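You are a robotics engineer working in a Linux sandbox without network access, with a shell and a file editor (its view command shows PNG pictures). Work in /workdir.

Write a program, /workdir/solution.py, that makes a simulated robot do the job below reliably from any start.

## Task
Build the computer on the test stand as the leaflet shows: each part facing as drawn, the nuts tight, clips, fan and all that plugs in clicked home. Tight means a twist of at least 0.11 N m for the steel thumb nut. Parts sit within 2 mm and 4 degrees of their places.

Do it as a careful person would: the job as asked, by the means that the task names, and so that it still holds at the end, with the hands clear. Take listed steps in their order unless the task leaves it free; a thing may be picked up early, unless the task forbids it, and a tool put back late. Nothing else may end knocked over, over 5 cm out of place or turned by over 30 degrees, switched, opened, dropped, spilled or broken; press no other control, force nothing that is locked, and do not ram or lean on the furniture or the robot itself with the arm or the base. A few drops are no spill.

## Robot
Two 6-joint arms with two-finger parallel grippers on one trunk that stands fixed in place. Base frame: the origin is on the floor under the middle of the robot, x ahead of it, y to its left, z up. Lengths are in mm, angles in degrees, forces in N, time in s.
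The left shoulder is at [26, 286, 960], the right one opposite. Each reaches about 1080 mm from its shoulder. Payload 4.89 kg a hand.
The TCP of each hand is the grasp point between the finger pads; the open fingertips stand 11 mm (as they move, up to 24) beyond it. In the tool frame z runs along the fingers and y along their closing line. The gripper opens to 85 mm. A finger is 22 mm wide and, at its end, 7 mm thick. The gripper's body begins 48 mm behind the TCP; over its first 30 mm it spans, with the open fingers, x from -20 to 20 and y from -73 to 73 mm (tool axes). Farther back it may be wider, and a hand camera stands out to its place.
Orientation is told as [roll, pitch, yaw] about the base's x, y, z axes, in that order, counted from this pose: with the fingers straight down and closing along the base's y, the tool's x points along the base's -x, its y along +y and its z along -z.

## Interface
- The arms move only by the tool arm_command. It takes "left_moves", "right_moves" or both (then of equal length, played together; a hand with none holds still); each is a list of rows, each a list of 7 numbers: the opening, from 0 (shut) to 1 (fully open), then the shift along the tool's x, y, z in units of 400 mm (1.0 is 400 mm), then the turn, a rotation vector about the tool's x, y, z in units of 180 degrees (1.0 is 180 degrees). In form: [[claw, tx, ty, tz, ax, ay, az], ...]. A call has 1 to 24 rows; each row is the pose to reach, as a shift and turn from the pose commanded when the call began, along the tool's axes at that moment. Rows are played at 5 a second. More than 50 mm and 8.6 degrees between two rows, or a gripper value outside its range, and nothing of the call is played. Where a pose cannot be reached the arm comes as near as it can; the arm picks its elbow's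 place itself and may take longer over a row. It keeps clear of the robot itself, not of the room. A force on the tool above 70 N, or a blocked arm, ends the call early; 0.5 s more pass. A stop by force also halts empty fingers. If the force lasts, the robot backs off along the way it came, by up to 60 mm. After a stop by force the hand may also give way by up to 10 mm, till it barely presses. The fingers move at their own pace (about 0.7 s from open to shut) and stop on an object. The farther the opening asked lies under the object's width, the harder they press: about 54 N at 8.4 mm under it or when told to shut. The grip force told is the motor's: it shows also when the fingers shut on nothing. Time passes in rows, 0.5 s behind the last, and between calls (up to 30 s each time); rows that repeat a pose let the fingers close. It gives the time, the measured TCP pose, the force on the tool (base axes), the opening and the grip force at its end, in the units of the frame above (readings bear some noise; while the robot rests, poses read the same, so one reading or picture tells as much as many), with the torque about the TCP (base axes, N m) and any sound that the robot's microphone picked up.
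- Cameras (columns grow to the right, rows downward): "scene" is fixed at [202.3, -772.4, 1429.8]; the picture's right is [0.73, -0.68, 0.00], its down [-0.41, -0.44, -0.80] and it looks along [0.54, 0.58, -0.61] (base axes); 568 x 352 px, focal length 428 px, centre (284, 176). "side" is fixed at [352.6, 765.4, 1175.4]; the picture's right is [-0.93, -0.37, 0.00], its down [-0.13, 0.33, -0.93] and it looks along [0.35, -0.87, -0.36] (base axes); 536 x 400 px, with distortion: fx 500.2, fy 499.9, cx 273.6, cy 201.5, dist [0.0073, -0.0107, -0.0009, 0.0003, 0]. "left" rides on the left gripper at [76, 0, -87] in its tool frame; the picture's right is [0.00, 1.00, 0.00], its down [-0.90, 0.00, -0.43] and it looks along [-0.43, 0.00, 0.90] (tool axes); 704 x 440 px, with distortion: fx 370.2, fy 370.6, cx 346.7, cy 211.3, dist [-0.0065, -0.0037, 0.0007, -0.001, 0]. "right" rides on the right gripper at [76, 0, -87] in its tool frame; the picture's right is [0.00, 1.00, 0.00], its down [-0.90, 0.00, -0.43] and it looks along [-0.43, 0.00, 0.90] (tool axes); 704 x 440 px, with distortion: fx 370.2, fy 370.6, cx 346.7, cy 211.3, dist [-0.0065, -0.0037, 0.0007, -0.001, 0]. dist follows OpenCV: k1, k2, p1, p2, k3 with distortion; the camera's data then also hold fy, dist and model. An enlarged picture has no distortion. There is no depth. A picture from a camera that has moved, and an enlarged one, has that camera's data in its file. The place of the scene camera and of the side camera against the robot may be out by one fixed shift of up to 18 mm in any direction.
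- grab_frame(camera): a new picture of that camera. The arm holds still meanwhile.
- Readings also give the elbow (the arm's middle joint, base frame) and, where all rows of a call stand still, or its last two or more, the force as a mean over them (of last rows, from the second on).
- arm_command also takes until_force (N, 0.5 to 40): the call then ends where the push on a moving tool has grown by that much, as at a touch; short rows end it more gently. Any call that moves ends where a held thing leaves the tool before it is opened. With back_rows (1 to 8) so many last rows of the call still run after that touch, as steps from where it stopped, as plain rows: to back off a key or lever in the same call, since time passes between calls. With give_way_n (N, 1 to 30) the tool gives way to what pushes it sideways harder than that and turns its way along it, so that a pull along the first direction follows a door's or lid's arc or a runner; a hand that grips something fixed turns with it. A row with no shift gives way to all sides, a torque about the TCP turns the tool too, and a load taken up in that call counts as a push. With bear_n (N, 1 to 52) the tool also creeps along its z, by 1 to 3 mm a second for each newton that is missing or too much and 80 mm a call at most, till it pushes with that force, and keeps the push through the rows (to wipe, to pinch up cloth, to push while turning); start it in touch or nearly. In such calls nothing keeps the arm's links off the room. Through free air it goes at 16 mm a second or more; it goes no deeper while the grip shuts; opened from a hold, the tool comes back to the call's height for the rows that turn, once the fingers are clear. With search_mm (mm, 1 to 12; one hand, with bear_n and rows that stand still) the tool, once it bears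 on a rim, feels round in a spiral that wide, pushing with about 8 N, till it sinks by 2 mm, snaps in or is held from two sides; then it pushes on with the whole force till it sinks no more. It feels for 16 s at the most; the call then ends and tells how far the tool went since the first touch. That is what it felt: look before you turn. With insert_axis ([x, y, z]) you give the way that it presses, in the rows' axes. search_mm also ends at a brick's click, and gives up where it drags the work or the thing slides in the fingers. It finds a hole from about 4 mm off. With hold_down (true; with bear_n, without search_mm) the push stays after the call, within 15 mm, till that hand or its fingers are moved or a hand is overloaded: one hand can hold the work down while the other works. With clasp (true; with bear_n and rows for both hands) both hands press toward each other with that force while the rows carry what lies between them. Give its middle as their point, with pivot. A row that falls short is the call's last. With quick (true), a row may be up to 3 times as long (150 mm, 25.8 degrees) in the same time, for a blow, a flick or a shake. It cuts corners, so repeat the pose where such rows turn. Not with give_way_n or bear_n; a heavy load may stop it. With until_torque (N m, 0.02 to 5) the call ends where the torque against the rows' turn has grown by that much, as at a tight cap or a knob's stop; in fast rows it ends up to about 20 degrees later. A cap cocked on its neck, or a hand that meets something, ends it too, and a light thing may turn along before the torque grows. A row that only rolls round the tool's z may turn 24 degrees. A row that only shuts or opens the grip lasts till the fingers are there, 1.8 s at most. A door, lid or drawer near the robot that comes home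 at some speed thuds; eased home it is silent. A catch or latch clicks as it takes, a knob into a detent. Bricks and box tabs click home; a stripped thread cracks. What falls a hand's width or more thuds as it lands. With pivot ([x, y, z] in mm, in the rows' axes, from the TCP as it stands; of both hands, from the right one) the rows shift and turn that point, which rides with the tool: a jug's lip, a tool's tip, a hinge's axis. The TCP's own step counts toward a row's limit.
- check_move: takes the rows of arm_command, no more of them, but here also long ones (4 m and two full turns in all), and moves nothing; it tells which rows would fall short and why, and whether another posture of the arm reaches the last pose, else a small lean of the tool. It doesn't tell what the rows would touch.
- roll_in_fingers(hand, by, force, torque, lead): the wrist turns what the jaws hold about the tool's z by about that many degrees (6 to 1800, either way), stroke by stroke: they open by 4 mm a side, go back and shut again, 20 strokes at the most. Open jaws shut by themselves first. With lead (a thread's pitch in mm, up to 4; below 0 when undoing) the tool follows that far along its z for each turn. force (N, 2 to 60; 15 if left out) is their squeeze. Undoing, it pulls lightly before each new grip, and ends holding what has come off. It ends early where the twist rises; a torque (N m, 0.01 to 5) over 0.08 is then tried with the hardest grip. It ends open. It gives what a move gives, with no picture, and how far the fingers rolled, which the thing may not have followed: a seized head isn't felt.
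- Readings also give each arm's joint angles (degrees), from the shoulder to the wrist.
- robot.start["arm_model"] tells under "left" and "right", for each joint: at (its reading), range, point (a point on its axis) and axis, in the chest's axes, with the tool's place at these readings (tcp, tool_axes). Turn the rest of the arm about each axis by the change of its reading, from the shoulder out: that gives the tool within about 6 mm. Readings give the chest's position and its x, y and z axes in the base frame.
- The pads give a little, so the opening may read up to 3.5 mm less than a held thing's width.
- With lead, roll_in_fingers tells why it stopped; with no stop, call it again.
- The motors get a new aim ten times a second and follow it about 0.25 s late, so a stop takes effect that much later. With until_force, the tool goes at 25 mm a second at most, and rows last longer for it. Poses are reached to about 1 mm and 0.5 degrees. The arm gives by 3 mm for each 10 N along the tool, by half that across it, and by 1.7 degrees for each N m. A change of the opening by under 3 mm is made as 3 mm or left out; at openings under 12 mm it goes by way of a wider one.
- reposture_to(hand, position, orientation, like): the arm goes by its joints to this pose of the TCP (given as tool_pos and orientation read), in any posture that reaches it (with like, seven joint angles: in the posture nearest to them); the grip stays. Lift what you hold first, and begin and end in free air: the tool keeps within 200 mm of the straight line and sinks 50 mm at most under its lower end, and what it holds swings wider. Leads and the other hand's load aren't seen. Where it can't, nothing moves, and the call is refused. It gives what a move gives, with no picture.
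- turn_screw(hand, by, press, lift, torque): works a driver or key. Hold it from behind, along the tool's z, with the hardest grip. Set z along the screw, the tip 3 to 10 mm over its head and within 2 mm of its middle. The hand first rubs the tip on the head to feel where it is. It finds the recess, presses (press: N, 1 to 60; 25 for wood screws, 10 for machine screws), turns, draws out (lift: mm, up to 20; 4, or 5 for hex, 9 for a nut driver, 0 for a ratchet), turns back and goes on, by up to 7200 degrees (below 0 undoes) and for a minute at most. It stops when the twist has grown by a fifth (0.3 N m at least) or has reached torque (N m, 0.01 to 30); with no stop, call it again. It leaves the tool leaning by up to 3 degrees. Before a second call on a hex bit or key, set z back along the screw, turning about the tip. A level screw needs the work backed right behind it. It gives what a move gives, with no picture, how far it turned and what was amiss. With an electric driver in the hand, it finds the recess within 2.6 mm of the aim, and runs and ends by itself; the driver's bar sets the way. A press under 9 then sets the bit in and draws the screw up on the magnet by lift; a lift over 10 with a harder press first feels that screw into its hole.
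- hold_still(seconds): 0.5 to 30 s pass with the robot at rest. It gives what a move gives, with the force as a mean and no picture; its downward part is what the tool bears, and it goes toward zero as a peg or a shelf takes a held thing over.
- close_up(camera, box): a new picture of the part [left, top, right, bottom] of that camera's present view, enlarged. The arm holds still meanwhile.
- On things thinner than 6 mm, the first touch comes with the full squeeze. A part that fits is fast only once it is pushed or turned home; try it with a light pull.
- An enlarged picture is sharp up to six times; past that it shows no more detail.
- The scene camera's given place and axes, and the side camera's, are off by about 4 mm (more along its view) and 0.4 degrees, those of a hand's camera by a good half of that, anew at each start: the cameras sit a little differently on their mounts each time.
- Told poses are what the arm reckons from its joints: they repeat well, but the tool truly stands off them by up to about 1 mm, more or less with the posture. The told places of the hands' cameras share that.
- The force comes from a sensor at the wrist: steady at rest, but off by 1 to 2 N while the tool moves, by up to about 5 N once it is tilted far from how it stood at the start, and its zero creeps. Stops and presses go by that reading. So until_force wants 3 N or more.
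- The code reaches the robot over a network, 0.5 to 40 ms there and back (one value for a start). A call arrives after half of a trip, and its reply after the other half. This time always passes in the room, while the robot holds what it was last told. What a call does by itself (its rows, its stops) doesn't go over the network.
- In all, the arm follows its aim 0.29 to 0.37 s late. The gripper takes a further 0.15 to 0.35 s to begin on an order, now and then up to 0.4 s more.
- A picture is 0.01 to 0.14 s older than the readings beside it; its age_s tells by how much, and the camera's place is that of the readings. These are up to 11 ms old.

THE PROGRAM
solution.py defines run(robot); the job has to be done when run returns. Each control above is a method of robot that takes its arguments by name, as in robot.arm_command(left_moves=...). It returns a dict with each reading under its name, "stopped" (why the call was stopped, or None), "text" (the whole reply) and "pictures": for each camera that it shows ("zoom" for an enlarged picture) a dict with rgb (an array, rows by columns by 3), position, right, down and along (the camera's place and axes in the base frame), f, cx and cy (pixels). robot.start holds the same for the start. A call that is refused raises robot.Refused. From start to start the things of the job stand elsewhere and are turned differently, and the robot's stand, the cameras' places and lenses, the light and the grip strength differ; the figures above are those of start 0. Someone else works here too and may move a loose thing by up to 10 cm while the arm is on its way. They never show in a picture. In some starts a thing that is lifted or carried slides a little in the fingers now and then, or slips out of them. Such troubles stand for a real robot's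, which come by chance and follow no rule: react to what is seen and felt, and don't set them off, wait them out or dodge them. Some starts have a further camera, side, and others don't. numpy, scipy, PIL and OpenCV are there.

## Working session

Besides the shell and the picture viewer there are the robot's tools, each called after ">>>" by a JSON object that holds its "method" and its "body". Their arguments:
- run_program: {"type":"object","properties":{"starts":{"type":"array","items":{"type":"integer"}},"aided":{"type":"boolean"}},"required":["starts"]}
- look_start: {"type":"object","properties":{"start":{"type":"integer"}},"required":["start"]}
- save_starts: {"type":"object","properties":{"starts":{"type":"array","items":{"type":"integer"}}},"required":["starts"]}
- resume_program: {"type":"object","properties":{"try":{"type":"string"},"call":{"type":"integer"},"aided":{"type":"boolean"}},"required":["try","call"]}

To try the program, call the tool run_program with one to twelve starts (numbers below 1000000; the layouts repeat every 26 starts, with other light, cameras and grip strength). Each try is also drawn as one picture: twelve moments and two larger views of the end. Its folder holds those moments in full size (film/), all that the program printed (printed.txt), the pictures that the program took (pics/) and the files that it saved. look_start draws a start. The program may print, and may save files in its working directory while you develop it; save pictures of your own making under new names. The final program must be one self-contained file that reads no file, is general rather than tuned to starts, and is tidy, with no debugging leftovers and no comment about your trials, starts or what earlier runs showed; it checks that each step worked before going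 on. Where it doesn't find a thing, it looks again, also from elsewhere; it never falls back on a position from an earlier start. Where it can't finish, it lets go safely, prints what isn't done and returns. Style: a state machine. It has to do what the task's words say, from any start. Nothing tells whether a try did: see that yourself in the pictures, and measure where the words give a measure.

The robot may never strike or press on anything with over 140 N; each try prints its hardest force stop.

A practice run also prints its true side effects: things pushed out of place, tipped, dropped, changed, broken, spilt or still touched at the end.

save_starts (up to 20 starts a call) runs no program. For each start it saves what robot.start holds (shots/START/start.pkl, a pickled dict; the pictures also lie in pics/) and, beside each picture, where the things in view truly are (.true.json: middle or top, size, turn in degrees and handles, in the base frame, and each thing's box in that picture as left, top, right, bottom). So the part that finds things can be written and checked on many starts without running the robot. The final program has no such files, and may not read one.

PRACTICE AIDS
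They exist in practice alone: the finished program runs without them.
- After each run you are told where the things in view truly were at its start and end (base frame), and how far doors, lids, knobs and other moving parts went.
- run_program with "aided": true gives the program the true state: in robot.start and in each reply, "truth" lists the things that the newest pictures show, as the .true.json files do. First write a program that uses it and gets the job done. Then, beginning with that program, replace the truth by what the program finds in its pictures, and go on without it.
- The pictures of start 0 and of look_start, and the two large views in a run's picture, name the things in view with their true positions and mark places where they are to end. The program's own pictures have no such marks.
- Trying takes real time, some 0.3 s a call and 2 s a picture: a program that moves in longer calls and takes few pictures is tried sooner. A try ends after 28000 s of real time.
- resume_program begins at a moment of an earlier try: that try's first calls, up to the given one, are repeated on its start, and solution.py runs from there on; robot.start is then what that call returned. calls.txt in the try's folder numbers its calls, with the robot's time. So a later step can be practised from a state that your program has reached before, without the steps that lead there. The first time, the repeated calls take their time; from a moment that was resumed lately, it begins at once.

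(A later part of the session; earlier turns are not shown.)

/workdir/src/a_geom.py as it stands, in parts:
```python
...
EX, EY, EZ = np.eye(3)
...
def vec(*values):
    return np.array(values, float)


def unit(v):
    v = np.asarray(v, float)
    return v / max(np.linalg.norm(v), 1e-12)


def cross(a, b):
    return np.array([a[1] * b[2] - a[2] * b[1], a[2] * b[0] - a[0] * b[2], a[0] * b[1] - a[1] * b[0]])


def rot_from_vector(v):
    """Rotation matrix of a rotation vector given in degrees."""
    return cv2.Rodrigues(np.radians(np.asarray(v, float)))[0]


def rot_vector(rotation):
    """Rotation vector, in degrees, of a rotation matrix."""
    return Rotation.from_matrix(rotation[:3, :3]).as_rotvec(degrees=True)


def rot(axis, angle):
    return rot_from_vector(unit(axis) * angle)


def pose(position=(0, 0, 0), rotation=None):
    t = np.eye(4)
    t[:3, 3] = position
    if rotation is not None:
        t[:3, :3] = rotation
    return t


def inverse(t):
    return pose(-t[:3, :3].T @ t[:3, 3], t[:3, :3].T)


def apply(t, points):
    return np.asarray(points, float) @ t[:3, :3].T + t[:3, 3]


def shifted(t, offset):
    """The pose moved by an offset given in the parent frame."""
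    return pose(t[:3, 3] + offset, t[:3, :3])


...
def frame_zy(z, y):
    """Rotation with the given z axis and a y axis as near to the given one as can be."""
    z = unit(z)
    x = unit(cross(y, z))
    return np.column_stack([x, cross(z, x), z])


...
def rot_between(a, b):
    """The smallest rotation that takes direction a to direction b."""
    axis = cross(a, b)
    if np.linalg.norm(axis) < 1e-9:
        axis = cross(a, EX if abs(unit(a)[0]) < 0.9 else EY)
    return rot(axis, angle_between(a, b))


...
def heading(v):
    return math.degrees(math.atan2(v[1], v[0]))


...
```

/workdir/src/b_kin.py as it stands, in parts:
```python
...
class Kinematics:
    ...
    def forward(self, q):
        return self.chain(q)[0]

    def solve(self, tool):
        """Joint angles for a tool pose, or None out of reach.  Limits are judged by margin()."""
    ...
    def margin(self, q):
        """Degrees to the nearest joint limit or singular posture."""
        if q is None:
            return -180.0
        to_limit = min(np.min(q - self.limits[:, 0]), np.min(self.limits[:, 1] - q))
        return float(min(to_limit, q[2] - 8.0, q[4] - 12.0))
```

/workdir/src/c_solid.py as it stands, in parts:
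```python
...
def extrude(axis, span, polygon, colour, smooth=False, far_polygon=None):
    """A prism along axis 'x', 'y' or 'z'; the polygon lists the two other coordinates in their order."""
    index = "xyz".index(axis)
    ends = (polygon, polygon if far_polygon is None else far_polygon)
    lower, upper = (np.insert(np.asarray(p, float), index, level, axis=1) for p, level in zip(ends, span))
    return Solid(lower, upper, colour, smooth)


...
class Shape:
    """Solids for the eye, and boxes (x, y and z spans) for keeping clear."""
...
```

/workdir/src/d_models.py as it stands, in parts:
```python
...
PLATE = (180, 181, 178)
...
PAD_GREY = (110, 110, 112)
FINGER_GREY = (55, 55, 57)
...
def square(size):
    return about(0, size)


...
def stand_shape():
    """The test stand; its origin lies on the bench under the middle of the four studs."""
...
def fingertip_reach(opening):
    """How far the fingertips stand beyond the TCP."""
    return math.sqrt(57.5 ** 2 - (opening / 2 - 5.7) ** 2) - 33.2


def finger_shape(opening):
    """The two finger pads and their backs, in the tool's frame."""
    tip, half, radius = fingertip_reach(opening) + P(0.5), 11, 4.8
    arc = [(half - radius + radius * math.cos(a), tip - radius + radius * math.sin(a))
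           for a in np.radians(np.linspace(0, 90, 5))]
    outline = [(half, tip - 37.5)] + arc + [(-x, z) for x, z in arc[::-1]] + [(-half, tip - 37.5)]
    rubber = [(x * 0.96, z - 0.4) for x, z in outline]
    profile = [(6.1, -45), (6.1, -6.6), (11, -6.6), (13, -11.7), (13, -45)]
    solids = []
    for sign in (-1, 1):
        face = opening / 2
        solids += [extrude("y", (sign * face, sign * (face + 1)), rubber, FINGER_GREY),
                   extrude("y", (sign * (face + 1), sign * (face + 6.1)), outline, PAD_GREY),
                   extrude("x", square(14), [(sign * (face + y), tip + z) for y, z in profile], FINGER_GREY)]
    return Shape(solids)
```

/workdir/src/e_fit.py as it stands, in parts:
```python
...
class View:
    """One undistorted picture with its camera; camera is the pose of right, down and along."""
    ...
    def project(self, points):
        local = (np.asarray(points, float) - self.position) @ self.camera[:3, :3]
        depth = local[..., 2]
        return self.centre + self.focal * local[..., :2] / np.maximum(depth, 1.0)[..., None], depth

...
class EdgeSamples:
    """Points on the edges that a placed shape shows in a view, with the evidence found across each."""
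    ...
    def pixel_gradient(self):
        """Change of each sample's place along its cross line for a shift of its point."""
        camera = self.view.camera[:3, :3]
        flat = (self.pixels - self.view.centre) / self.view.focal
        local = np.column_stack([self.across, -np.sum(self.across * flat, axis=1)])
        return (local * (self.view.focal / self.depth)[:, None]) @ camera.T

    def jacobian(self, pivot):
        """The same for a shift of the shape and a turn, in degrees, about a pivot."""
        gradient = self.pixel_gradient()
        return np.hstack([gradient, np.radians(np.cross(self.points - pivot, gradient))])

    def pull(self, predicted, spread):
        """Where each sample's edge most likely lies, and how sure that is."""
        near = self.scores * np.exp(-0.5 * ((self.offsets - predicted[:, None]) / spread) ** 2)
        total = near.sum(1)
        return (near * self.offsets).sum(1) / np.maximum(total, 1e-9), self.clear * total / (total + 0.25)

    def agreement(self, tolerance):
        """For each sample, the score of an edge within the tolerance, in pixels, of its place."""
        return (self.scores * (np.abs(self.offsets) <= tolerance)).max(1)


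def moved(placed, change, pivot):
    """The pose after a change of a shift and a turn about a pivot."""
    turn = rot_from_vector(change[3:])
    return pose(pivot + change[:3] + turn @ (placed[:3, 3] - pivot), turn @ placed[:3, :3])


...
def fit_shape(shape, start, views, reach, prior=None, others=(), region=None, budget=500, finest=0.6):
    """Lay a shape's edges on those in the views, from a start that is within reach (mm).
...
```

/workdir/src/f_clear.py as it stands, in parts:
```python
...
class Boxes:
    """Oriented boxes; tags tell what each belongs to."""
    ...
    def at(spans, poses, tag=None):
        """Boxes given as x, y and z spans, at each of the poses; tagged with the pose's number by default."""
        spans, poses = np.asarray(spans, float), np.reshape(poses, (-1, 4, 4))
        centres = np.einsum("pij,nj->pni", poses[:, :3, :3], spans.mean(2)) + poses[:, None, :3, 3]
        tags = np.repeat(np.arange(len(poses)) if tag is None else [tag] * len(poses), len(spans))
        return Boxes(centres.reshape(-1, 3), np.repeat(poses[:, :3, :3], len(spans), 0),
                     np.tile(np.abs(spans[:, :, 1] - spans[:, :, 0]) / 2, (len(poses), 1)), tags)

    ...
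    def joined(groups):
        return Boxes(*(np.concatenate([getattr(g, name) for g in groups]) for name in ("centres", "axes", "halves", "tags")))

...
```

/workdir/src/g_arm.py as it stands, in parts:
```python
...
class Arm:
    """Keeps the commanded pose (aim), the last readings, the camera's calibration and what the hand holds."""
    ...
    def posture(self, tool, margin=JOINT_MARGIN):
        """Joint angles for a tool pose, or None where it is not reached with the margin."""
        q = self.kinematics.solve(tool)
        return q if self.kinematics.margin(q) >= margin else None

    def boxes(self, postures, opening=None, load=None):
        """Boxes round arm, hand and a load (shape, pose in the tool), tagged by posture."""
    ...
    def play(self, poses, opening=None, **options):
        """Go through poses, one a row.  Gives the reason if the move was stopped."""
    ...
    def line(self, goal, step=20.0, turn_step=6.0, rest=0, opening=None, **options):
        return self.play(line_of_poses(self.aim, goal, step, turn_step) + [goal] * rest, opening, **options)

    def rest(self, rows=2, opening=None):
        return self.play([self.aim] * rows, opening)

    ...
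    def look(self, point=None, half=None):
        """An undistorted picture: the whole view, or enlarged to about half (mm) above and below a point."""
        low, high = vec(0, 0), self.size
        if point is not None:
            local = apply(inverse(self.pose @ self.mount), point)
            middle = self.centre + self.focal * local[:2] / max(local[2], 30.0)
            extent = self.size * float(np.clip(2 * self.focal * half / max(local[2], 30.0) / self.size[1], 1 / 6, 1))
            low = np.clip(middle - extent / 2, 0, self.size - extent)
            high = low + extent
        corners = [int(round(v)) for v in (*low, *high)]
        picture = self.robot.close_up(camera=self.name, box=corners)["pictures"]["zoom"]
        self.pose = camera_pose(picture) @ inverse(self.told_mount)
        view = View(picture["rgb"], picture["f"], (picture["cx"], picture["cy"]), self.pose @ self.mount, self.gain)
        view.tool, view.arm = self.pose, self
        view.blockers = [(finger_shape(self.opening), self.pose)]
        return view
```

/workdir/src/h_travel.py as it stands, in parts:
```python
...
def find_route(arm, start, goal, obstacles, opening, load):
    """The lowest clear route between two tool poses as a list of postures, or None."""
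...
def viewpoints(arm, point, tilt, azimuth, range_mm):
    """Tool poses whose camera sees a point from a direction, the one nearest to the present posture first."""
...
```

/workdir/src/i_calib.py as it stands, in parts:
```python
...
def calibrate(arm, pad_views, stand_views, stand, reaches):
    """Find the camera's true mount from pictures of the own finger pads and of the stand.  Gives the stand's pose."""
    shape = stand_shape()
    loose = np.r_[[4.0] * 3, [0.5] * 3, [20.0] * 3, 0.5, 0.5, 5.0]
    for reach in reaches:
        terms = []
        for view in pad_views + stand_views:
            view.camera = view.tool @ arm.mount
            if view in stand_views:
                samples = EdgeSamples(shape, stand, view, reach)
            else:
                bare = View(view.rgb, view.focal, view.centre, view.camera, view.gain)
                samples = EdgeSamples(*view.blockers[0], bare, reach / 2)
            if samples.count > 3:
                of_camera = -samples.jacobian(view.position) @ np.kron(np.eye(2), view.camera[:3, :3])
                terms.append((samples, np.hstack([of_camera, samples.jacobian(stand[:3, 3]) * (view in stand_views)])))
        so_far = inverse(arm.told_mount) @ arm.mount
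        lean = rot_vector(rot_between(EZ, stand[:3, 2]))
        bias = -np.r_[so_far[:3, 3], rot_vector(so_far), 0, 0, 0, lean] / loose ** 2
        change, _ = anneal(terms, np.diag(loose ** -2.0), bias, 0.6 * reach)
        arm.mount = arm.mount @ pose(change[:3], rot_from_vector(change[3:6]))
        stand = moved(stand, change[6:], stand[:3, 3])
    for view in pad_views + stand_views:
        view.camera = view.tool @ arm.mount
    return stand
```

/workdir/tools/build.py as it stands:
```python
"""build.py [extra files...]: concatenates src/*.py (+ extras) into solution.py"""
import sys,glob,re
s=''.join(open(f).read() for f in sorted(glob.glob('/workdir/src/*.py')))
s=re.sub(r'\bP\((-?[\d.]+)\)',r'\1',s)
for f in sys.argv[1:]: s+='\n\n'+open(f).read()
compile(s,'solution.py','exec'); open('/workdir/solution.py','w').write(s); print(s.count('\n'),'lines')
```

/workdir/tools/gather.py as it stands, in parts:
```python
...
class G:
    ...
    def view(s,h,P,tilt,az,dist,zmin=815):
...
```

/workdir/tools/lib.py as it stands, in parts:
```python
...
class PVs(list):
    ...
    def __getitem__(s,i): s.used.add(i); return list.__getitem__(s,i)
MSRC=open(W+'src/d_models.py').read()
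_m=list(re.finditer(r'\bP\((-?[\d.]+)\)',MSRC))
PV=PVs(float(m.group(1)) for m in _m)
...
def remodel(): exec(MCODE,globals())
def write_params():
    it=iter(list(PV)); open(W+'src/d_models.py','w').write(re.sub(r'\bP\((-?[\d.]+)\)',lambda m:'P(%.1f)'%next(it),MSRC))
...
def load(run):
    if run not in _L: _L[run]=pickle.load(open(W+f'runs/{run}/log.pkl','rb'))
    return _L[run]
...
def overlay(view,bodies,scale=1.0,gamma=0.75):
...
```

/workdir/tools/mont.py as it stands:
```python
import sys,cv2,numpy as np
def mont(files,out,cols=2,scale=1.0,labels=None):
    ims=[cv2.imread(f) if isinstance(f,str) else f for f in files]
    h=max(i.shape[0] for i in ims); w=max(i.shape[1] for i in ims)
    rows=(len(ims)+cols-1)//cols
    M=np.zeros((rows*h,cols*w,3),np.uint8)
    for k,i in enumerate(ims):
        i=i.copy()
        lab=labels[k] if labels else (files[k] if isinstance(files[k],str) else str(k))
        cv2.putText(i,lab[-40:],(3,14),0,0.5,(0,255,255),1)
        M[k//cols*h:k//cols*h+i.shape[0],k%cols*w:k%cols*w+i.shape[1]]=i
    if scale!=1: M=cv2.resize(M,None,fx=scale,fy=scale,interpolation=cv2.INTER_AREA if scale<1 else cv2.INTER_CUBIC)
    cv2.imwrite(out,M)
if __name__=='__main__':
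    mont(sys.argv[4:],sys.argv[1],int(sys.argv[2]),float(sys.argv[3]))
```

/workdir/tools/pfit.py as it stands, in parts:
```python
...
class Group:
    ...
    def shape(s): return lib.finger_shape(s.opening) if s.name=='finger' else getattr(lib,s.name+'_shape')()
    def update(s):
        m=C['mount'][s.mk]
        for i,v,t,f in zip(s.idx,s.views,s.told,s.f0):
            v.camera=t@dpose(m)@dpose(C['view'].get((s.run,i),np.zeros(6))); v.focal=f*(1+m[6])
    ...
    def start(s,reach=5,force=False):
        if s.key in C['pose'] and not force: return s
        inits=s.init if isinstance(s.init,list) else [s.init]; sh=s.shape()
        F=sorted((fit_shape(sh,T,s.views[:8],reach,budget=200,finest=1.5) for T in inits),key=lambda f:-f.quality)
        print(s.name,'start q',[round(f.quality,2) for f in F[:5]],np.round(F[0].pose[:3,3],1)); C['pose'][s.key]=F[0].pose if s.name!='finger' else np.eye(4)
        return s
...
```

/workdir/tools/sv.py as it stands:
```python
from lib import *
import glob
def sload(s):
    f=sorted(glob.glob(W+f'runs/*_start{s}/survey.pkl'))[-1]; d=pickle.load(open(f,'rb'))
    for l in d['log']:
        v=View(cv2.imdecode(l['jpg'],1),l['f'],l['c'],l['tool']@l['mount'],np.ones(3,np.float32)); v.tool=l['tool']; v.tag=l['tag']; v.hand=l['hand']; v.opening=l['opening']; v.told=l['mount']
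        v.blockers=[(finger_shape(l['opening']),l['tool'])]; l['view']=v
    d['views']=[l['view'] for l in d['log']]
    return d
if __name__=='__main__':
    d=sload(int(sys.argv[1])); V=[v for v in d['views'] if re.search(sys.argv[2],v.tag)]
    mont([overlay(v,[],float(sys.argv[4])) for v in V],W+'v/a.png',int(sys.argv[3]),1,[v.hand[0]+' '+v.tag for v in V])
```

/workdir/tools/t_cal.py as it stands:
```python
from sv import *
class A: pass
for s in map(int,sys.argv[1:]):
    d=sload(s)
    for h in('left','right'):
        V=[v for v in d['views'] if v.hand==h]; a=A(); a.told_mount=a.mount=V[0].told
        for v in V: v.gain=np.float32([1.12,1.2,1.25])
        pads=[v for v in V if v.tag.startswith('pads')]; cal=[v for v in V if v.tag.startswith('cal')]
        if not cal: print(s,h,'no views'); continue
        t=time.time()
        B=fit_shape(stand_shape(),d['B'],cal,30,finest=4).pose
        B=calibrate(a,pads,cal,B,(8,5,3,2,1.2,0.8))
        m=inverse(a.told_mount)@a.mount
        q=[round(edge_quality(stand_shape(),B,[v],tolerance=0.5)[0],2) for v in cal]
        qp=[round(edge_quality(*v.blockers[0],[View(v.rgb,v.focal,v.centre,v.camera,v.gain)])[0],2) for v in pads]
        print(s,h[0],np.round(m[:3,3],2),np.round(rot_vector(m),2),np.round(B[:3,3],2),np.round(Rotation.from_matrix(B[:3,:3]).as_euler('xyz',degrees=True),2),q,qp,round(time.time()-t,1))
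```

View /workdir/v/a.png

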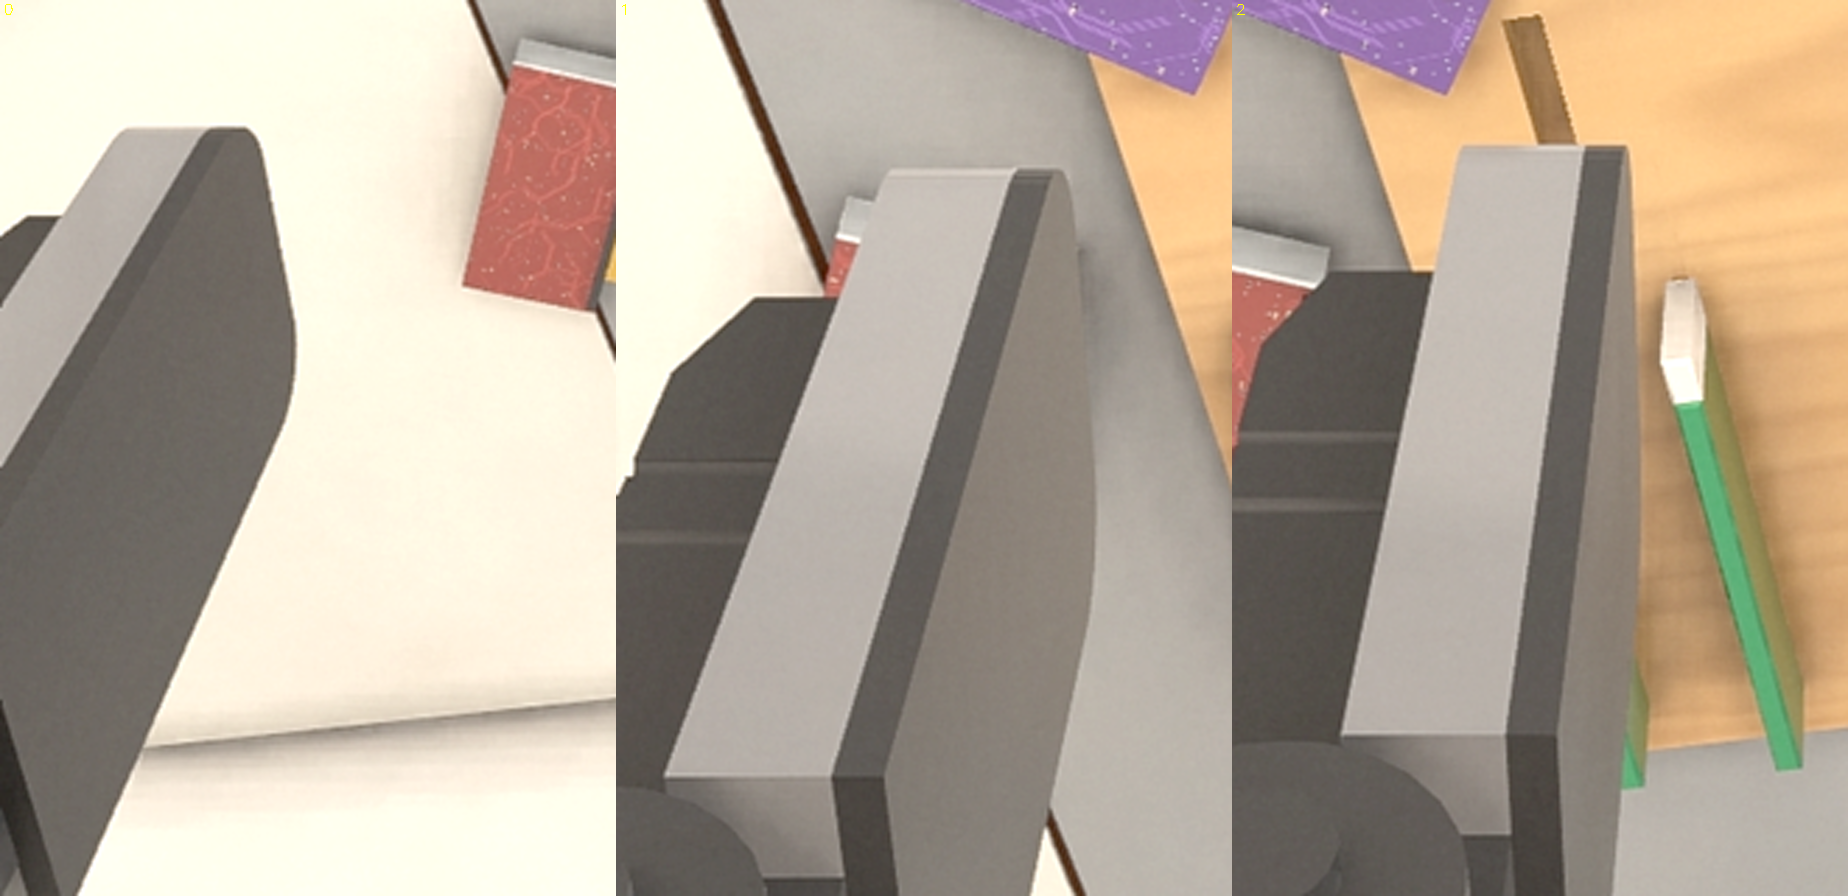

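```bash
cd /workdir; python - <<'EOF'
s=open('src/d_models.py').read()
i=s.index('def finger_shape')
s=s[:i]+'''def pad_shape(opening):
    """The two finger pads, in the tool's frame."""
    tip, half, radius, length = fingertip_reach(opening) + P(0.3), P(11.0), P(4.8), P(37.5)
    arc = [(half - radius + radius * math.cos(a), tip - radius + radius * math.sin(a))
           for a in np.radians(np.linspace(0, 90, 7))]
    outline = [(half, tip - length)] + arc + [(-x, z) for x, z in arc[::-1]] + [(-half, tip - length)]
    face = opening / 2 + P(-0.3)
    solids = []
    for sign in (-1, 1):
        solids += [extrude("y", (sign * face, sign * (face + P(1.5))), outline, FINGER_GREY, True),
                   extrude("y", (sign * (face + P(1.5)), sign * (face + P(6.35))), outline, PAD_GREY, True)]
    return Shape(solids)


def finger_shape(opening):
    """The fingers behind the pads, as far as they stand in the own camera's way."""
    tip, face = fingertip_reach(opening), opening / 2
    profile = [(6.1, -38), (6.1, -6.3), (11, -6.3), (13.3, -11.4), (13.3, -38)]
    knuckle = [(2, -56), (1.2, -37.5), (15, -37.5), (47 - 0.14 * opening, -48), (47 - 0.14 * opening, -56)]
    return Shape([extrude("x", square(width), [(sign * (face + y), tip + z) for y, z in outline], FINGER_GREY)
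                  for sign in (-1, 1) for width, outline in ((14.4, profile), (27, knuckle))])
'''
s=s.replace("(sign * face, sign * (face + P(1.5)))","(sign * face, sign * (face + rubber))").replace("(sign * (face + P(1.5)), sign","(sign * (face + rubber), sign").replace("face = opening / 2 + P(-0.3)","face, rubber = opening / 2 + P(-0.3), P(1.5)")
open('src/d_models.py','w').write(s)
s=open('src/g_arm.py').read()
s=s.replace("view.blockers = [(finger_shape(self.opening), self.pose)]","view.blockers = [(pad_shape(self.opening), self.pose), (finger_shape(self.opening), self.pose)]")
open('src/g_arm.py','w').write(s)
s=open('src/i_calib.py').read()
s=s.replace("samples = EdgeSamples(*view.blockers[0], bare, reach / 2)","samples = EdgeSamples(*view.blockers[0], bare, reach / 2, view.blockers[1:])")
open('src/i_calib.py','w').write(s)
s=open('tools/sv.py').read()
s=s.replace("v.blockers=[(finger_shape(l['opening']),l['tool'])]","v.blockers=[(pad_shape(l['opening']),l['tool']),(finger_shape(l['opening']),l['tool'])]")
open('tools/sv.py','w').write(s)
EOF
cd tools; cat > t_pad.py <<'EOF'
import lib
from sv import *
class A: pass
cams=[]
for s in [0,1,2,3,4,5,6,7,8,10,12,13,14,15,16,17,18,19,20,21,22,23,24,25]:
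    d=sload(s)
    for h in('left','right'):
        V=[v for v in d['views'] if v.hand==h and v.tag[:3] in('pad','cal')]; a=A(); a.told_mount=a.mount=V[0].told
        for v in V: v.gain=np.float32([1.12,1.2,1.25])
        a.pads=[v for v in V if v.tag.startswith('pads')]; a.cal=[v for v in V if v.tag.startswith('cal')]
        a.B=fit_shape(stand_shape(),d['B'],a.cal,30,finest=4).pose
        a.B=calibrate(a,a.pads,a.cal,a.B,(8,5,3,2,1.2)); cams.append(a)
        for v in V: v._features={}
n=len(PV); loose=np.r_[[2.5]*3,[.3]*3,20,20,20,.3,.3,5,[.15]*3]
for reach in(1.5,1.0,0.7,0.5,0.5):
    remodel(); D={}
    for op in{v.opening for a in cams for v in a.pads}:
        b=lib.pad_shape(op).edge_ends; ds=[]
        for i in range(n):
            v=list.__getitem__(PV,i); PV[i]=v+.05; remodel(); ds.append((lib.pad_shape(op).edge_ends-b)/.05); PV[i]=v
        remodel(); ds.append((lib.pad_shape(op+.05).edge_ends-b)/.05); D[op]=np.stack(ds,-1)
    N=n+15*len(cams); terms=[]; cur=np.zeros(N)
    for c,a in enumerate(cams):
        if not hasattr(a,'do'): a.do=np.zeros(3)
        o=n+15*c; m=inverse(a.told_mount)@a.mount; cur[o:o+15]=np.r_[m[:3,3],rot_vector(m),0,0,0,rot_vector(rot_between(EZ,a.B[:3,2])),a.do]
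        for k,v in enumerate(a.pads+a.cal):
            v.camera=v.tool@a.mount; K=np.kron(np.eye(2),v.camera[:3,:3])
            if k<3:
                bare=View(v.rgb,v.focal,v.centre,v.camera,v.gain); s=EdgeSamples(lib.pad_shape(v.opening+a.do[k]),v.tool,bare,reach,v.blockers[1:])
                d=D[v.opening][s.edge]; d=d[:,0]*(1-s.share)[:,None,None]+d[:,1]*s.share[:,None,None]
                Jp=np.einsum('sk,skp->sp',s.pixel_gradient()@v.tool[:3,:3],d)
                terms.append((s,np.hstack([Jp,-s.jacobian(v.position)@K]),np.r_[0:n,o+12+k,o:o+6]))
            else:
                s=EdgeSamples(stand_shape(),a.B,v,2*reach); v._features={}
                terms.append((s,np.hstack([-s.jacobian(v.position)@K,s.jacobian(a.B[:3,3])]),np.r_[o:o+12]))
    sig=np.r_[[1.]*n,np.tile(loose,len(cams))]; x=np.zeros(N)
    for spread in np.geomspace(0.6*reach,0.6*reach/3.5,6):
        Am=np.diag(sig**-2.); b=-cur*sig**-2.
        for s,J,col in terms:
            px=max(spread*s.view.focal/np.median(s.depth),0.9*s.stride)
            found,sure=s.pull(J@x[col],px); w=sure/px**2*0.15
            Am[np.ix_(col,col)]+=J.T@(J*w[:,None]); b[col]+=J.T@(w*found)
        x=np.linalg.solve(Am,b)
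    for i in range(n): PV[i]=list.__getitem__(PV,i)+x[i]
    for c,a in enumerate(cams):
        y=x[n+15*c:n+15*c+15]; a.mount=a.mount@pose(y[:3],rot_from_vector(y[3:6])); a.B=moved(a.B,y[6:12],a.B[:3,3]); a.do+=y[12:]
    print(np.round(list(PV),2),np.round(np.sqrt(np.diag(np.linalg.inv(Am)))[:n],2))
M=np.array([np.r_[(m:=inverse(a.told_mount)@a.mount)[:3,3],rot_vector(m),a.B[2,3],Rotation.from_matrix(a.B[:3,:3]).as_euler('xyz',degrees=True)[:2],a.do] for a in cams])
np.set_printoptions(suppress=True,linewidth=150)
print(np.round(M.mean(0),2)); print(np.round(M.std(0),2)); print(np.round(M[::2].mean(0),2)); print(np.round(M[1::2].mean(0),2))
remodel(); write_params(); a=cams[7]; ims=[]
for k,v in enumerate(a.pads):
    v.camera=v.tool@a.mount; b=v.blockers; v.blockers=[]; ims.append(overlay(v,[(lib.pad_shape(v.opening+a.do[k]),v.tool),b[1]],1,0.55))
mont(ims,W+'v/a.png',3,0.9)
EOF
time python t_pad.py
```

```text
[ 2.39 10.92  4.74 37.37  0.    1.55  6.62] [0.14 0.01 0.08 0.05 0.01 0.01 0.01]
[2.420e+00 1.093e+01 4.740e+00 3.733e+01 2.000e-02 1.540e+00 6.610e+00] [0.14 0.01 0.05 0.03 0.01 0.01 0.01]
[2.360e+00 1.093e+01 4.730e+00 3.732e+01 2.000e-02 1.530e+00 6.610e+00] [0.14 0.01 0.04 0.03 0.01 0.   0.01]
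[2.300e+00 1.094e+01 4.730e+00 3.733e+01 2.000e-02 1.530e+00 6.600e+00] [0.13 0.01 0.03 0.03 0.01 0.   0.  ]
[2.300e+00 1.094e+01 4.740e+00 3.733e+01 2.000e-02 1.530e+00 6.600e+00] [0.13 0.01 0.03 0.03 0.01 0.   0.  ]
[ -0.05  -0.23   1.37   0.04   0.09  -0.02 737.55   0.27   0.15   0.01  -0.     0.02]
[1.41 1.71 2.71 0.2  0.17 0.13 0.42 0.13 0.1  0.08 0.12 0.14]
[ -0.31  -0.61   2.41   0.08   0.11   0.   737.61   0.2    0.14  -0.01   0.01  -0.  ]
[  0.22   0.16   0.33  -0.01   0.07  -0.04 737.5    0.34   0.16   0.03  -0.01   0.04]
real	0m46.615s
user	0m44.263s
sys	0m3.097s
```

View /workdir/v/a.png

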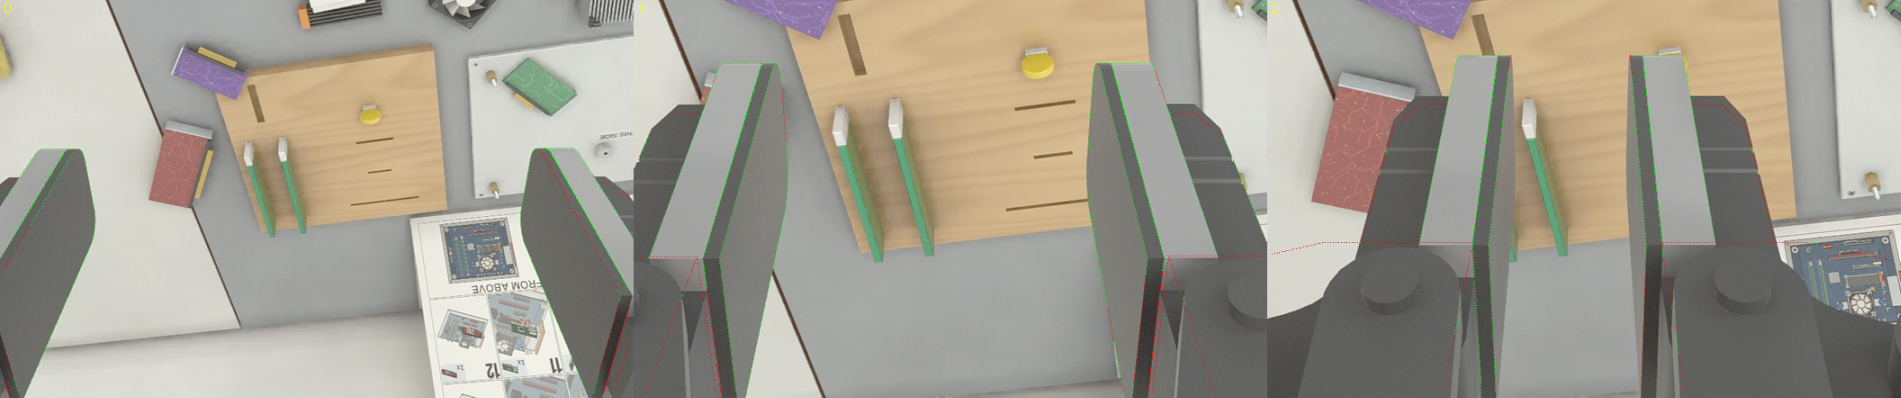

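```bash
cd /workdir; python - <<'EOF'
import re
s=open('src/d_models.py').read()
s=re.sub(r"tip, half, radius, length = .*","tip, half, radius, length = fingertip_reach(opening), 10.95, 4.75, 37.35",s)
s=re.sub(r"face, rubber = .*","face, rubber = opening / 2, 1.53",s)
s=re.sub(r"P\(6.6\)","6.6",s)
s=s.replace("profile = [(6.1, -38), (6.1, -6.3), (11, -6.3), (13.3, -11.4), (13.3, -38)]","profile = [(6.6, -38), (6.6, -6.2), (11.6, -6.2), (13.9, -11.2), (13.9, -38)]")
open('src/d_models.py','w').write(s)
EOF
grep -n "P(" src/d_models.py; cd tools; python t_cal.py 0 1 2 3 7 9 11 19
cd ..; cat > exp/dev.py <<'EOF'
import pickle,time,zlib,re,sys,traceback
np.set_printoptions(suppress=True,linewidth=200,precision=2)
class Rec:
    """records replies; pictures as png"""
    def __init__(s,robot): s.r=robot; s.start=robot.start; s.Refused=robot.Refused; s.n=0; s.log=[]; s.last=None
    def __getattr__(s,name):
        f=getattr(s.r,name)
        def call(**k):
            s.n+=1; rep=f(**k); s.last=rep; return rep
        return call
def eul(T): return np.round(Rotation.from_matrix(T[:3,:3]).as_euler('xyz',degrees=True),2)
def show(T): return f'{np.round(T[:3,3],2)} {eul(T)}'
def overlay(view,bodies,gamma=0.75):
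    im=(255*np.clip((view.rgb*view.gain)[:,:,::-1]/255.,0,1)**gamma).astype(np.uint8)
    for k,(sh,T) in enumerate(bodies):
        s=EdgeSamples(sh,T,view,0.3,[b for j,b in enumerate(bodies) if j!=k],budget=4000)
        if not s.count: continue
        for p,g in zip(s.pixels,s.agreement(1.5)):
            x,y=int(round(p[0])),int(round(p[1]))
            if 0<=y<im.shape[0] and 0<=x<im.shape[1]: im[y,x]=(0,255,0) if g>0.25 else (0,0,255)
    return im
_shots=[0]
def shot(tag,view,bodies=()):
    _shots[0]+=1; cv2.imwrite(f'o{_shots[0]:03d}_{tag}.jpg',overlay(view,list(bodies)),[1,92])
EOF
cat > exp/base.py <<'EOF'
S={k:globals()[k+'_shape']() for k in 'board stand nut processor stick cooler clip fan memory power network graphics diagnostic cell beeper'.split()}
class X:
    """experiment helper"""
    def __init__(s,robot,state=None):
        if state is not None:
            robot.start=dict(state['start'],**{k:v for k,v in robot.start.items() if k!='pictures'})
        s.r=Rec(robot); s.arms={n:Arm(s.r,n) for n in('left','right')}; s.L,s.R=s.arms['left'],s.arms['right']; s.d={}
        s.start={k:robot.start[k] for k in robot.start}; s.start['pictures']={h:dict(robot.start['pictures'][h],rgb=robot.start['pictures'][h]['rgb']) for h in('left','right')}
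        s.fixed=[Boxes.at([((600,1300),(-1500,1500),(0,740)),((1190,1400),(-1500,1500),(0,2000)),((985,1200),(-310,90),(740,840)),((1020,1200),(-310,90),(740,1010)),((690,1200),(580,1100),(740,1150))],np.eye(4),0)]
        s.low=Boxes.at([((600,1300),(-1500,1500),(0,830))],np.eye(4),0)
        if state is not None:
            s.d=state['d']; s.r.n=state['n']
            for n,a in s.arms.items(): a.__dict__.update(state[n])
    def save(s,tag):
        st=dict(d=s.d,n=s.r.n,start=s.start)
        for n,a in s.arms.items(): st[n]={k:getattr(a,k) for k in('aim','asked','told_mount','mount','gain')}
        pickle.dump(st,open(f'state_{tag}.pkl','wb')); print('== saved',tag,'call',s.r.n)
    def other(s,a): return s.L if a is s.R else s.R
    def go(s,a,T,op=None,rest=3,must=True):
        o=s.other(a); obs=Boxes.joined(s.fixed+[s.low,o.boxes([o.kinematics.solve(o.aim)])])
        p=find_route(a,a.aim,T,obs,a.opening if op is None else max(op,a.opening),None)
        if p is None:
            if must: raise RuntimeError('no route '+show(T))
            return False
        st=a.play([a.kinematics.forward(q) for q in p[1:]]+[T]*rest,op)
        if st: print('STOP',st)
        return True
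    def above(s,a,T,op=None,z=900):
        """to T by way of straight up and down"""
        if a.aim[2,3]<z: a.line(shifted(a.aim,EZ*(z-a.aim[2,3])),30)
        s.go(a,shifted(T,EZ*max(0,z-T[2,3])),op,0); return a.line(T,25,rest=3)
    def home(s,a,az=-10):
        if a.aim[2,3]<900: a.line(shifted(a.aim,EZ*(900-a.aim[2,3])),30)
        s.go(a,a.kinematics.forward(vec(az,-20,100,88,90,0)),rest=0)
    def calib(s,B):
        for a in s.arms.values(): s.home(a)
        for a in s.arms.values():
            pads=[];cal=[]
            for op in(70,25):
                a.rest(5,op); pads.append(a.look(apply(a.pose,[0,0,5]),max(22,op*.42)))
            a.rest(3,85); P=B[:3,3]+EZ*10; az=heading(a.kinematics.base-P)
            for tilt,da in((30,-70),(25,0),(30,70)):
                for T in viewpoints(a,P,tilt,az+da,300)[:5]:
                    if s.go(a,T,must=False): cal.append(a.look()); break
            v=cal[1]; px=v.project(apply(B,[(x,y,6) for x in range(-80,81,10) for y in range(-60,61,10)]))[0].astype(int)
            a.gain[:]=np.array(PLATE)/np.median(v.rgb[px[:,1],px[:,0]],0)
            b=calibrate(a,pads,cal,fit_shape(S['stand'],B,cal,30,finest=4).pose,(8,5,3,2,1.2,.8))
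            s.d['B'+a.name]=b; print(a.name,'gain',a.gain,'mount',show(inverse(a.told_mount)@a.mount),'stand',show(b)); s.home(a)
    def truth(s,name,k=0): return [t for t in s.start['truth'] if name in t['name']][k]
    def locate(s,a,kind,centre,Rs,rng=170,reach=5,views=((25,-50),(25,50))):
        sh=S[kind]; centre=np.array(centre,float); V=[]; az=heading(a.kinematics.base-centre)
        if a.aim[2,3]<880: a.line(shifted(a.aim,EZ*(880-a.aim[2,3])),30)
        for tilt,da in views:
            for T in viewpoints(a,centre,tilt,az+da,max(rng,260))[:8]:
                if s.go(a,T,85,must=False): V.append(a.look(centre,sh.radius+12)); break
        F=sorted((fit_shape(sh,pose(centre-R@sh.centre,R),V,reach,budget=250) for R in Rs),key=lambda f:-f.quality)
        print(kind,'located',show(F[0].pose),[round(f.quality,2) for f in F[:4]]); shot(kind,V[0],[(sh,F[0].pose)]); return F[0].pose
    def best(s,a,Ts):
        c=[(abs(q[5])-2*min(a.kinematics.margin(q),15),k) for k,T in enumerate(Ts) if (q:=a.posture(T)) is not None]
        return Ts[min(c)[1]]
    def grasp_pose(s,tip,z,y,w): return pose(np.array(tip,float)-unit(z)*fingertip_reach(w),frame_zy(z,y))
    def pick(s,a,T,w,part,extra=10,grip=0):
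        s.above(a,shifted(T,-T[:3,2]*25),min(85,w+extra)); st=a.line(T,8,rest=2,until_force=8)
        if st: print('pick stop',st,a.pose[:3,3]-T[:3,3])
        a.rest(4,grip); print('  grip',a.opening,a.grip_force,'F',a.force,'err',a.pose[:3,3]-T[:3,3])
        return inverse(a.pose)@part
    def snd(s,a):
        return ' | '.join(l for l in a.text.splitlines() if re.search('sound|heard|click|stop|thud|crack|sank|felt|roll|turn|slid',l,re.I))
    def say(s,a,tag): print(f'  [{s.r.n}]',tag,'pos',a.pose[:3,3],'F',a.force,'T',a.torque,'op',a.opening,a.grip_force,s.snd(a))
def yaws(y,n,R=np.eye(3)): return [rot(EZ,y+360/n*k)@R for k in range(n)]
def state(run,tag): return pickle.load(open(f'/workdir/runs/{run}/state_{tag}.pkl','rb'))
EOF
cat > exp/e1.py <<'EOF'
def run(robot):
    import os
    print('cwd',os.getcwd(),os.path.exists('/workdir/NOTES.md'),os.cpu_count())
    t=time.process_time(); a=np.random.rand(500,500); [np.sort(a.ravel()) for _ in range(20)]; print('speed',time.process_time()-t)
    x=X(robot); x.calib(pose([865,-120,740],rot(EZ,-90))); x.save('cal')
    a=x.R; B=x.d['Bright']
    # touch the plate
    T=x.grasp_pose(apply(B,[40,-60,12]),-EZ,EY,0); x.above(a,T,0); a.line(shifted(T,-EZ*12),2,until_force=3); x.say(a,'touch'); print('tip z',a.pose[2,3]-fingertip_reach(0),'plate',apply(B,[40,-60,6]))
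    print(a.text)
    a.line(T,rest=3)
    for d in([.3,0,0],[.6,0,0],[.9,0,0],[.6,0,0],[.3,0,0],[0,0,0],[0,.3,0],[0,.6,0],[0,.9,0],[0,0,0],[0,0,.3],[0,0,.6],[0,0,.9]):
        a.line(shifted(T,d),rest=3); print('  step',d,a.pose[:3,3]-T[:3,3],rot_vector(inverse(T)@a.pose))
    # clip off the stand
    c=x.locate(a,'clip',x.truth('clip')['centre'],yaws(101,4,rot(EY,90))); m=apply(c,[0,0,17]); y=cross(c[:3,2],EZ)
    T=x.best(a,[x.grasp_pose(m-EZ*5,-EZ,s*y,13) for s in(1,-1)]); x.pick(a,T,13,c)
    x.above(a,shifted(T,vec(700,-380,746.8)-m)); a.rest(3,25); x.d['clip0']=a.pose@inverse(T)@c; x.home(a); x.save('clear')
    a=x.L; B=x.d['Bleft']; t=x.truth('mainboard')
    b=x.locate(a,'board',t['centre'],[rot(EZ,94)@rot(ax,g) for ax in(EX,EY) for g in(-4,4)],rng=330,reach=8)
    T=x.best(a,[x.grasp_pose(apply(b,[25,-13,3.5]),-b[:3,2],s*b[:3,0],22) for s in(1,-1)])
    hold=x.pick(a,T,22,b,8); x.save('gripboard')
    for h in(3,10,25,70):
        a.line(shifted(T,EZ*h),8,rest=3); x.say(a,f'lift {h}')
    v=a.look(); f=fit_shape(S['board'],a.pose@hold,[v],4); print('in hand',show(inverse(hold)@inverse(a.pose)@f.pose),f.quality,f.spread); shot('held',v,[(S['board'],f.pose)])
    a.hold_=inverse(a.pose)@f.pose; x.d['hold']=a.hold_; x.d['b']=b; x.save('lifted')
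    G=B@pose([0,0,20.4]); print('goal posture',a.kinematics.solve(G@inverse(a.hold_)),'now',a.kinematics.solve(a.aim))
EOF
python tools/build.py exp/dev.py exp/base.py exp/e1.py; (for i in $(seq 1 30); do top -bn1 | head -12 | tail -6; sleep 3; done > /tmp/top.txt 2>&1 &)
```

```text
0 l [ 0.77 -0.85  0.42] [ 0.05 -0.11  0.14] [ 863.8  -120.47  740.01] [  0.23   0.13 -90.01] [0.81, 0.85, 0.87] [0.91, 0.79, 0.83] 0.5
0 r [-1.2   0.58  1.49] [-0.55  0.05 -0.12] [ 864.57 -119.69  739.83] [  0.6    0.2  -89.91] [0.81, 0.81, 0.69] [0.92, 0.7, 0.64] 0.5
1 l [-0.82  0.44  3.96] [-0.01 -0.01 -0.02] [ 864.28 -118.94  739.18] [ 2.400e-01  2.000e-02 -8.998e+01] [0.52, 0.55, 0.56] [0.95, 0.74, 0.69] 0.5
1 r [ 0.16  0.68 -1.11] [-0.15  0.05  0.04] [ 864.13 -119.78  739.39] [  0.42   0.15 -89.98] [0.79, 0.7, 0.67] [0.87, 0.72, 0.69] 0.5
2 l [-0.3  -2.56  3.51] [ 0.01  0.27 -0.12] [ 864.73 -119.83  740.33] [ 4.400e-01  2.000e-02 -8.998e+01] [0.71, 0.82, 0.81] [0.91, 0.77, 0.71] 0.5
2 r [0.63 1.39 1.53] [ 0.1  -0.13 -0.52] [ 864.4  -119.97  740.24] [  0.63   0.17 -89.96] [0.5, 0.68, 0.66] [0.88, 0.6, 0.57] 0.5
3 l [ 0.68 -0.74  0.55] [ 0.05 -0.16  0.07] [ 864.42 -119.94  739.6 ] [ 2.500e-01  8.000e-02 -8.993e+01] [0.82, 0.86, 0.91] [0.95, 0.77, 0.82] 0.5
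3 r [ 1.58 -3.39 -3.45] [-0.59  0.07  0.15] [ 865.34 -120.36  739.65] [ 7.600e-01  8.000e-02 -9.012e+01] [0.78, 0.82, 0.78] [0.82, 0.71, 0.66] 0.5
7 l [1.23 1.35 0.34] [ 0.14 -0.07  0.13] [ 915.23 -169.59  739.93] [  0.32   0.13 -89.92] [0.66, 0.81, 0.8] [0.82, 0.67, 0.69] 0.5
7 r [-2.11  0.67 -6.19] [-0.31  0.2   0.04] [ 916.75 -167.88  741.06] [  0.78   0.66 -90.09] [0.71, 0.8, 0.72] [0.73, 0.64, 0.6] 0.5
9 l [-0.01  1.76 -3.62] [-0.38  0.06 -0.08] [696.35 526.51 739.89] [  0.54  -0.15 -45.03] [0.67, 0.63, 0.68] [0.72, 0.68, 0.61] 0.5
9 r [ 0.48  1.84 -2.71] [-0.21  0.1   0.23] [695.51 526.05 738.72] [  0.29   0.14 -44.88] [0.61] [0.77, 0.64, 0.54] 0.4
11 l [-0.19 -1.83 -0.73] [-0.41  0.09 -0.13] [ 864.81 -118.78  739.76] [ 4.400e-01 -1.000e-02 -8.995e+01] [0.41, 0.42, 0.5] [0.83, 0.74, 0.67] 0.5
11 r [-1.43  1.83 -2.71] [0.23 0.05 0.21] [ 864.06 -119.99  739.83] [  0.43   0.17 -89.91] [0.73, 0.74, 0.71] [0.83, 0.67, 0.73] 0.6
19 l [-1.39 -0.07 -0.34] [-0.24  0.33 -0.18] [ 865.1  -119.09  740.04] [ 3.700e-01  4.000e-02 -8.998e+01] [0.58, 0.7, 0.77] [0.92, 0.75, 0.76] 0.5
19 r [0.97 3.65 1.86] [-0.02  0.41 -0.22] [ 863.9  -118.01  739.26] [  0.43   0.48 -89.7 ] [0.68, 0.7, 0.74] [0.91, 0.78, 0.75] 0.5
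1198 lines
```

>>> {"method": "run_program", "body": {"starts": [0], "aided": true}}

```text
start 0: the program ran to its end; ended at 131 s after 71 calls; force stops 0; side effects: wd board is still touched; picture: runs/015_start0/film.png
truly, at the start (base frame, mm): mainboard middle [836.0, 263.0, 766.0], turned 94.0 degrees; processor middle [699.0, 20.0, 756.0], turned 1.0 degrees; finned cooler middle [685.0, -168.0, 758.0], turned 89.0 degrees; steel thumb nut middle [649.0, 299.0, 745.0], turned 78.0 degrees; steel thumb nut middle [627.0, -105.0, 745.0], turned 45.0 degrees; steel thumb nut middle [637.0, 115.0, 745.0], turned 32.0 degrees; steel thumb nut middle [632.0, -62.0, 745.0], turned 166.0 degrees; storage stick middle [693.0, -298.0, 745.0], turned -86.0 degrees; cooler clip middle [807.0, -142.0, 752.0], turned 101.0 degrees; cooler clip middle [638.0, 160.0, 746.0], turned 169.0 degrees; cooler fan middle [676.0, -454.0, 747.0], turned 30.0 degrees; desktop memory module middle [890.0, -453.0, 764.0], turned -90.0 degrees; desktop memory module middle [890.0, -491.0, 764.0], turned -90.0 degrees; power module middle [924.0, -538.0, 745.0], turned -109.0 degrees; network card middle [1029.0, -461.0, 744.0], turned -151.0 degrees; graphics card middle [719.0, -553.0, 748.0], turned -20.0 degrees
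truly, at the end (base frame, mm): mainboard middle [836.0, 263.0, 836.0], turned 94.0 degrees; processor middle [699.0, 20.0, 756.0], turned 1.0 degrees; finned cooler middle [685.0, -168.0, 758.0], turned 89.0 degrees; steel thumb nut middle [649.0, 299.0, 745.0], turned 78.0 degrees; steel thumb nut middle [627.0, -105.0, 745.0], turned 45.0 degrees; steel thumb nut middle [637.0, 115.0, 745.0], turned 32.0 degrees; steel thumb nut middle [632.0, -62.0, 745.0], turned 166.0 degrees; storage stick middle [693.0, -298.0, 745.0], turned -86.0 degrees; cooler clip middle [859.0, -119.0, 753.0], turned 22.0 degrees; cooler clip middle [638.0, 160.0, 746.0], turned 169.0 degrees; cooler fan middle [676.0, -454.0, 747.0], turned 30.0 degrees; desktop memory module middle [890.0, -453.0, 764.0], turned -90.0 degrees; desktop memory module middle [890.0, -491.0, 764.0], turned -90.0 degrees; power module middle [924.0, -538.0, 745.0], turned -109.0 degrees; network card middle [1029.0, -461.0, 744.0], turned -151.0 degrees; graphics card middle [719.0, -553.0, 748.0], turned -20.0 degrees
]
right_elbow: [394.9, -357.0, 1213.2]
right joints allow a turn about the tool's z of: [160.0, -180.0]
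chest position: [0.0, 0.1, 959.9]
chest axes: [[1.0, 0.0, 0.0], [0.0, 1.0, 0.0], [0.0, 0.0, 1.0]]
stopped in row 5 (right hand): the force on the tool changed by as much as was asked; the commanded pose now lies on the row's line, as far along as the tool got
  step [0.3, 0, 0] [ 0.57 -0.13 -0.53] [-0.3 -0.2 -0.1]
  step [0.6, 0, 0] [ 0.57 -0.13 -0.53] [-0.3 -0.2 -0.1]
  step [0.9, 0, 0] [ 0.57 -0.13 -0.53] [-0.3 -0.2 -0.1]
  step [0.6, 0, 0] [ 0.57 -0.13 -0.53] [-0.3 -0.2 -0.1]
  step [0.3, 0, 0] [ 0.57 -0.13 -0.53] [-0.3 -0.2 -0.1]
  step [0, 0, 0] [ 0.57 -0.13 -0.53] [-0.3 -0.2 -0.1]
  step [0, 0.3, 0] [ 0.57 -0.13 -0.53] [-0.3 -0.2 -0.1]
  step [0, 0.6, 0] [ 0.57 -0.13 -0.53] [-0.3 -0.2 -0.1]
  step [0, 0.9, 0] [-0.23  0.57 -0.33] [-0.3 -0.2 -0.1]
  step [0, 0, 0] [ 0.57 -0.03 -0.43] [-0.3 -0.2 -0.1]
  step [0, 0, 0.3] [ 0.57 -0.03 -0.33] [-0.3 -0.2 -0.1]
  step [0, 0, 0.6] [ 0.47 -0.03  0.87] [-0.3 -0.2 -0.1]
  step [0, 0, 0.9] [ 0.47 -0.03  0.87] [-0.3 -0.2 -0.1]
solution.py:1157: UserWarning: Gimbal lock detected. Setting third angle to zero since it is not possible to uniquely determine all angles.
  print(kind,'located',show(F[0].pose),[round(f.quality,2) for f in F[:4]]); shot(kind,V[0],[(sh,F[0].pose)]); return F[0].pose
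clip located [ 810.24 -158.67  752.  ] [-101.   90.    0.] [0.0, 0.0, 0.0, 0.0]
  grip 0.0 39.0 F [ 0.9 -0.3  0.9] err [ 0.4  -0.31  0.41]
== saved clear call 58
board located [835.31 261.34 753.84] [ 1.    4.8  94.15] [0.38, 0.37, 0.37, 0.36]
  grip 21.9 53.6 F [-1.7  1.3  1.8] err [0.61 0.26 0.02]
== saved gripboard call 66
  [67] lift 3 pos [847.6 289.7 780.9] F [ 0.3  0.9 -2.4] T [ 0.07 -0.02 -0.01] op 21.9 53.7 left joints allow a turn about the tool's z of: [170.0, -170.0]
  [68] lift 10 pos [847.7 289.9 789.1] F [-0.3  0.4 -3.8] T [ 0.11 -0.1  -0.01] op 21.9 53.8 left joints allow a turn about the tool's z of: [170.0, -170.0]
  [69] lift 25 pos [847.3 289.4 804.2] F [ 0.   0.9 -3.9] T [ 0.06 -0.07 -0.03] op 21.9 54.4 left joints allow a turn about the tool's z of: [170.0, -170.0]
  [70] lift 70 pos [847.7 289.7 849.2] F [-0.6  0.3 -4.1] T [ 0.14 -0.13 -0.01] op 21.9 53.9 left joints allow a turn about the tool's z of: [170.0, -170.0]
in hand [ 0.1  -0.14 -0.68] [-0.1   0.05 -0.13] 0.4958449136415492 [0.13 0.13 0.15 0.14 0.19 0.1 ]
== saved lifted call 71
goal posture None now [ -1.73  49.25  62.58 111.03  85.16   2.34]
```

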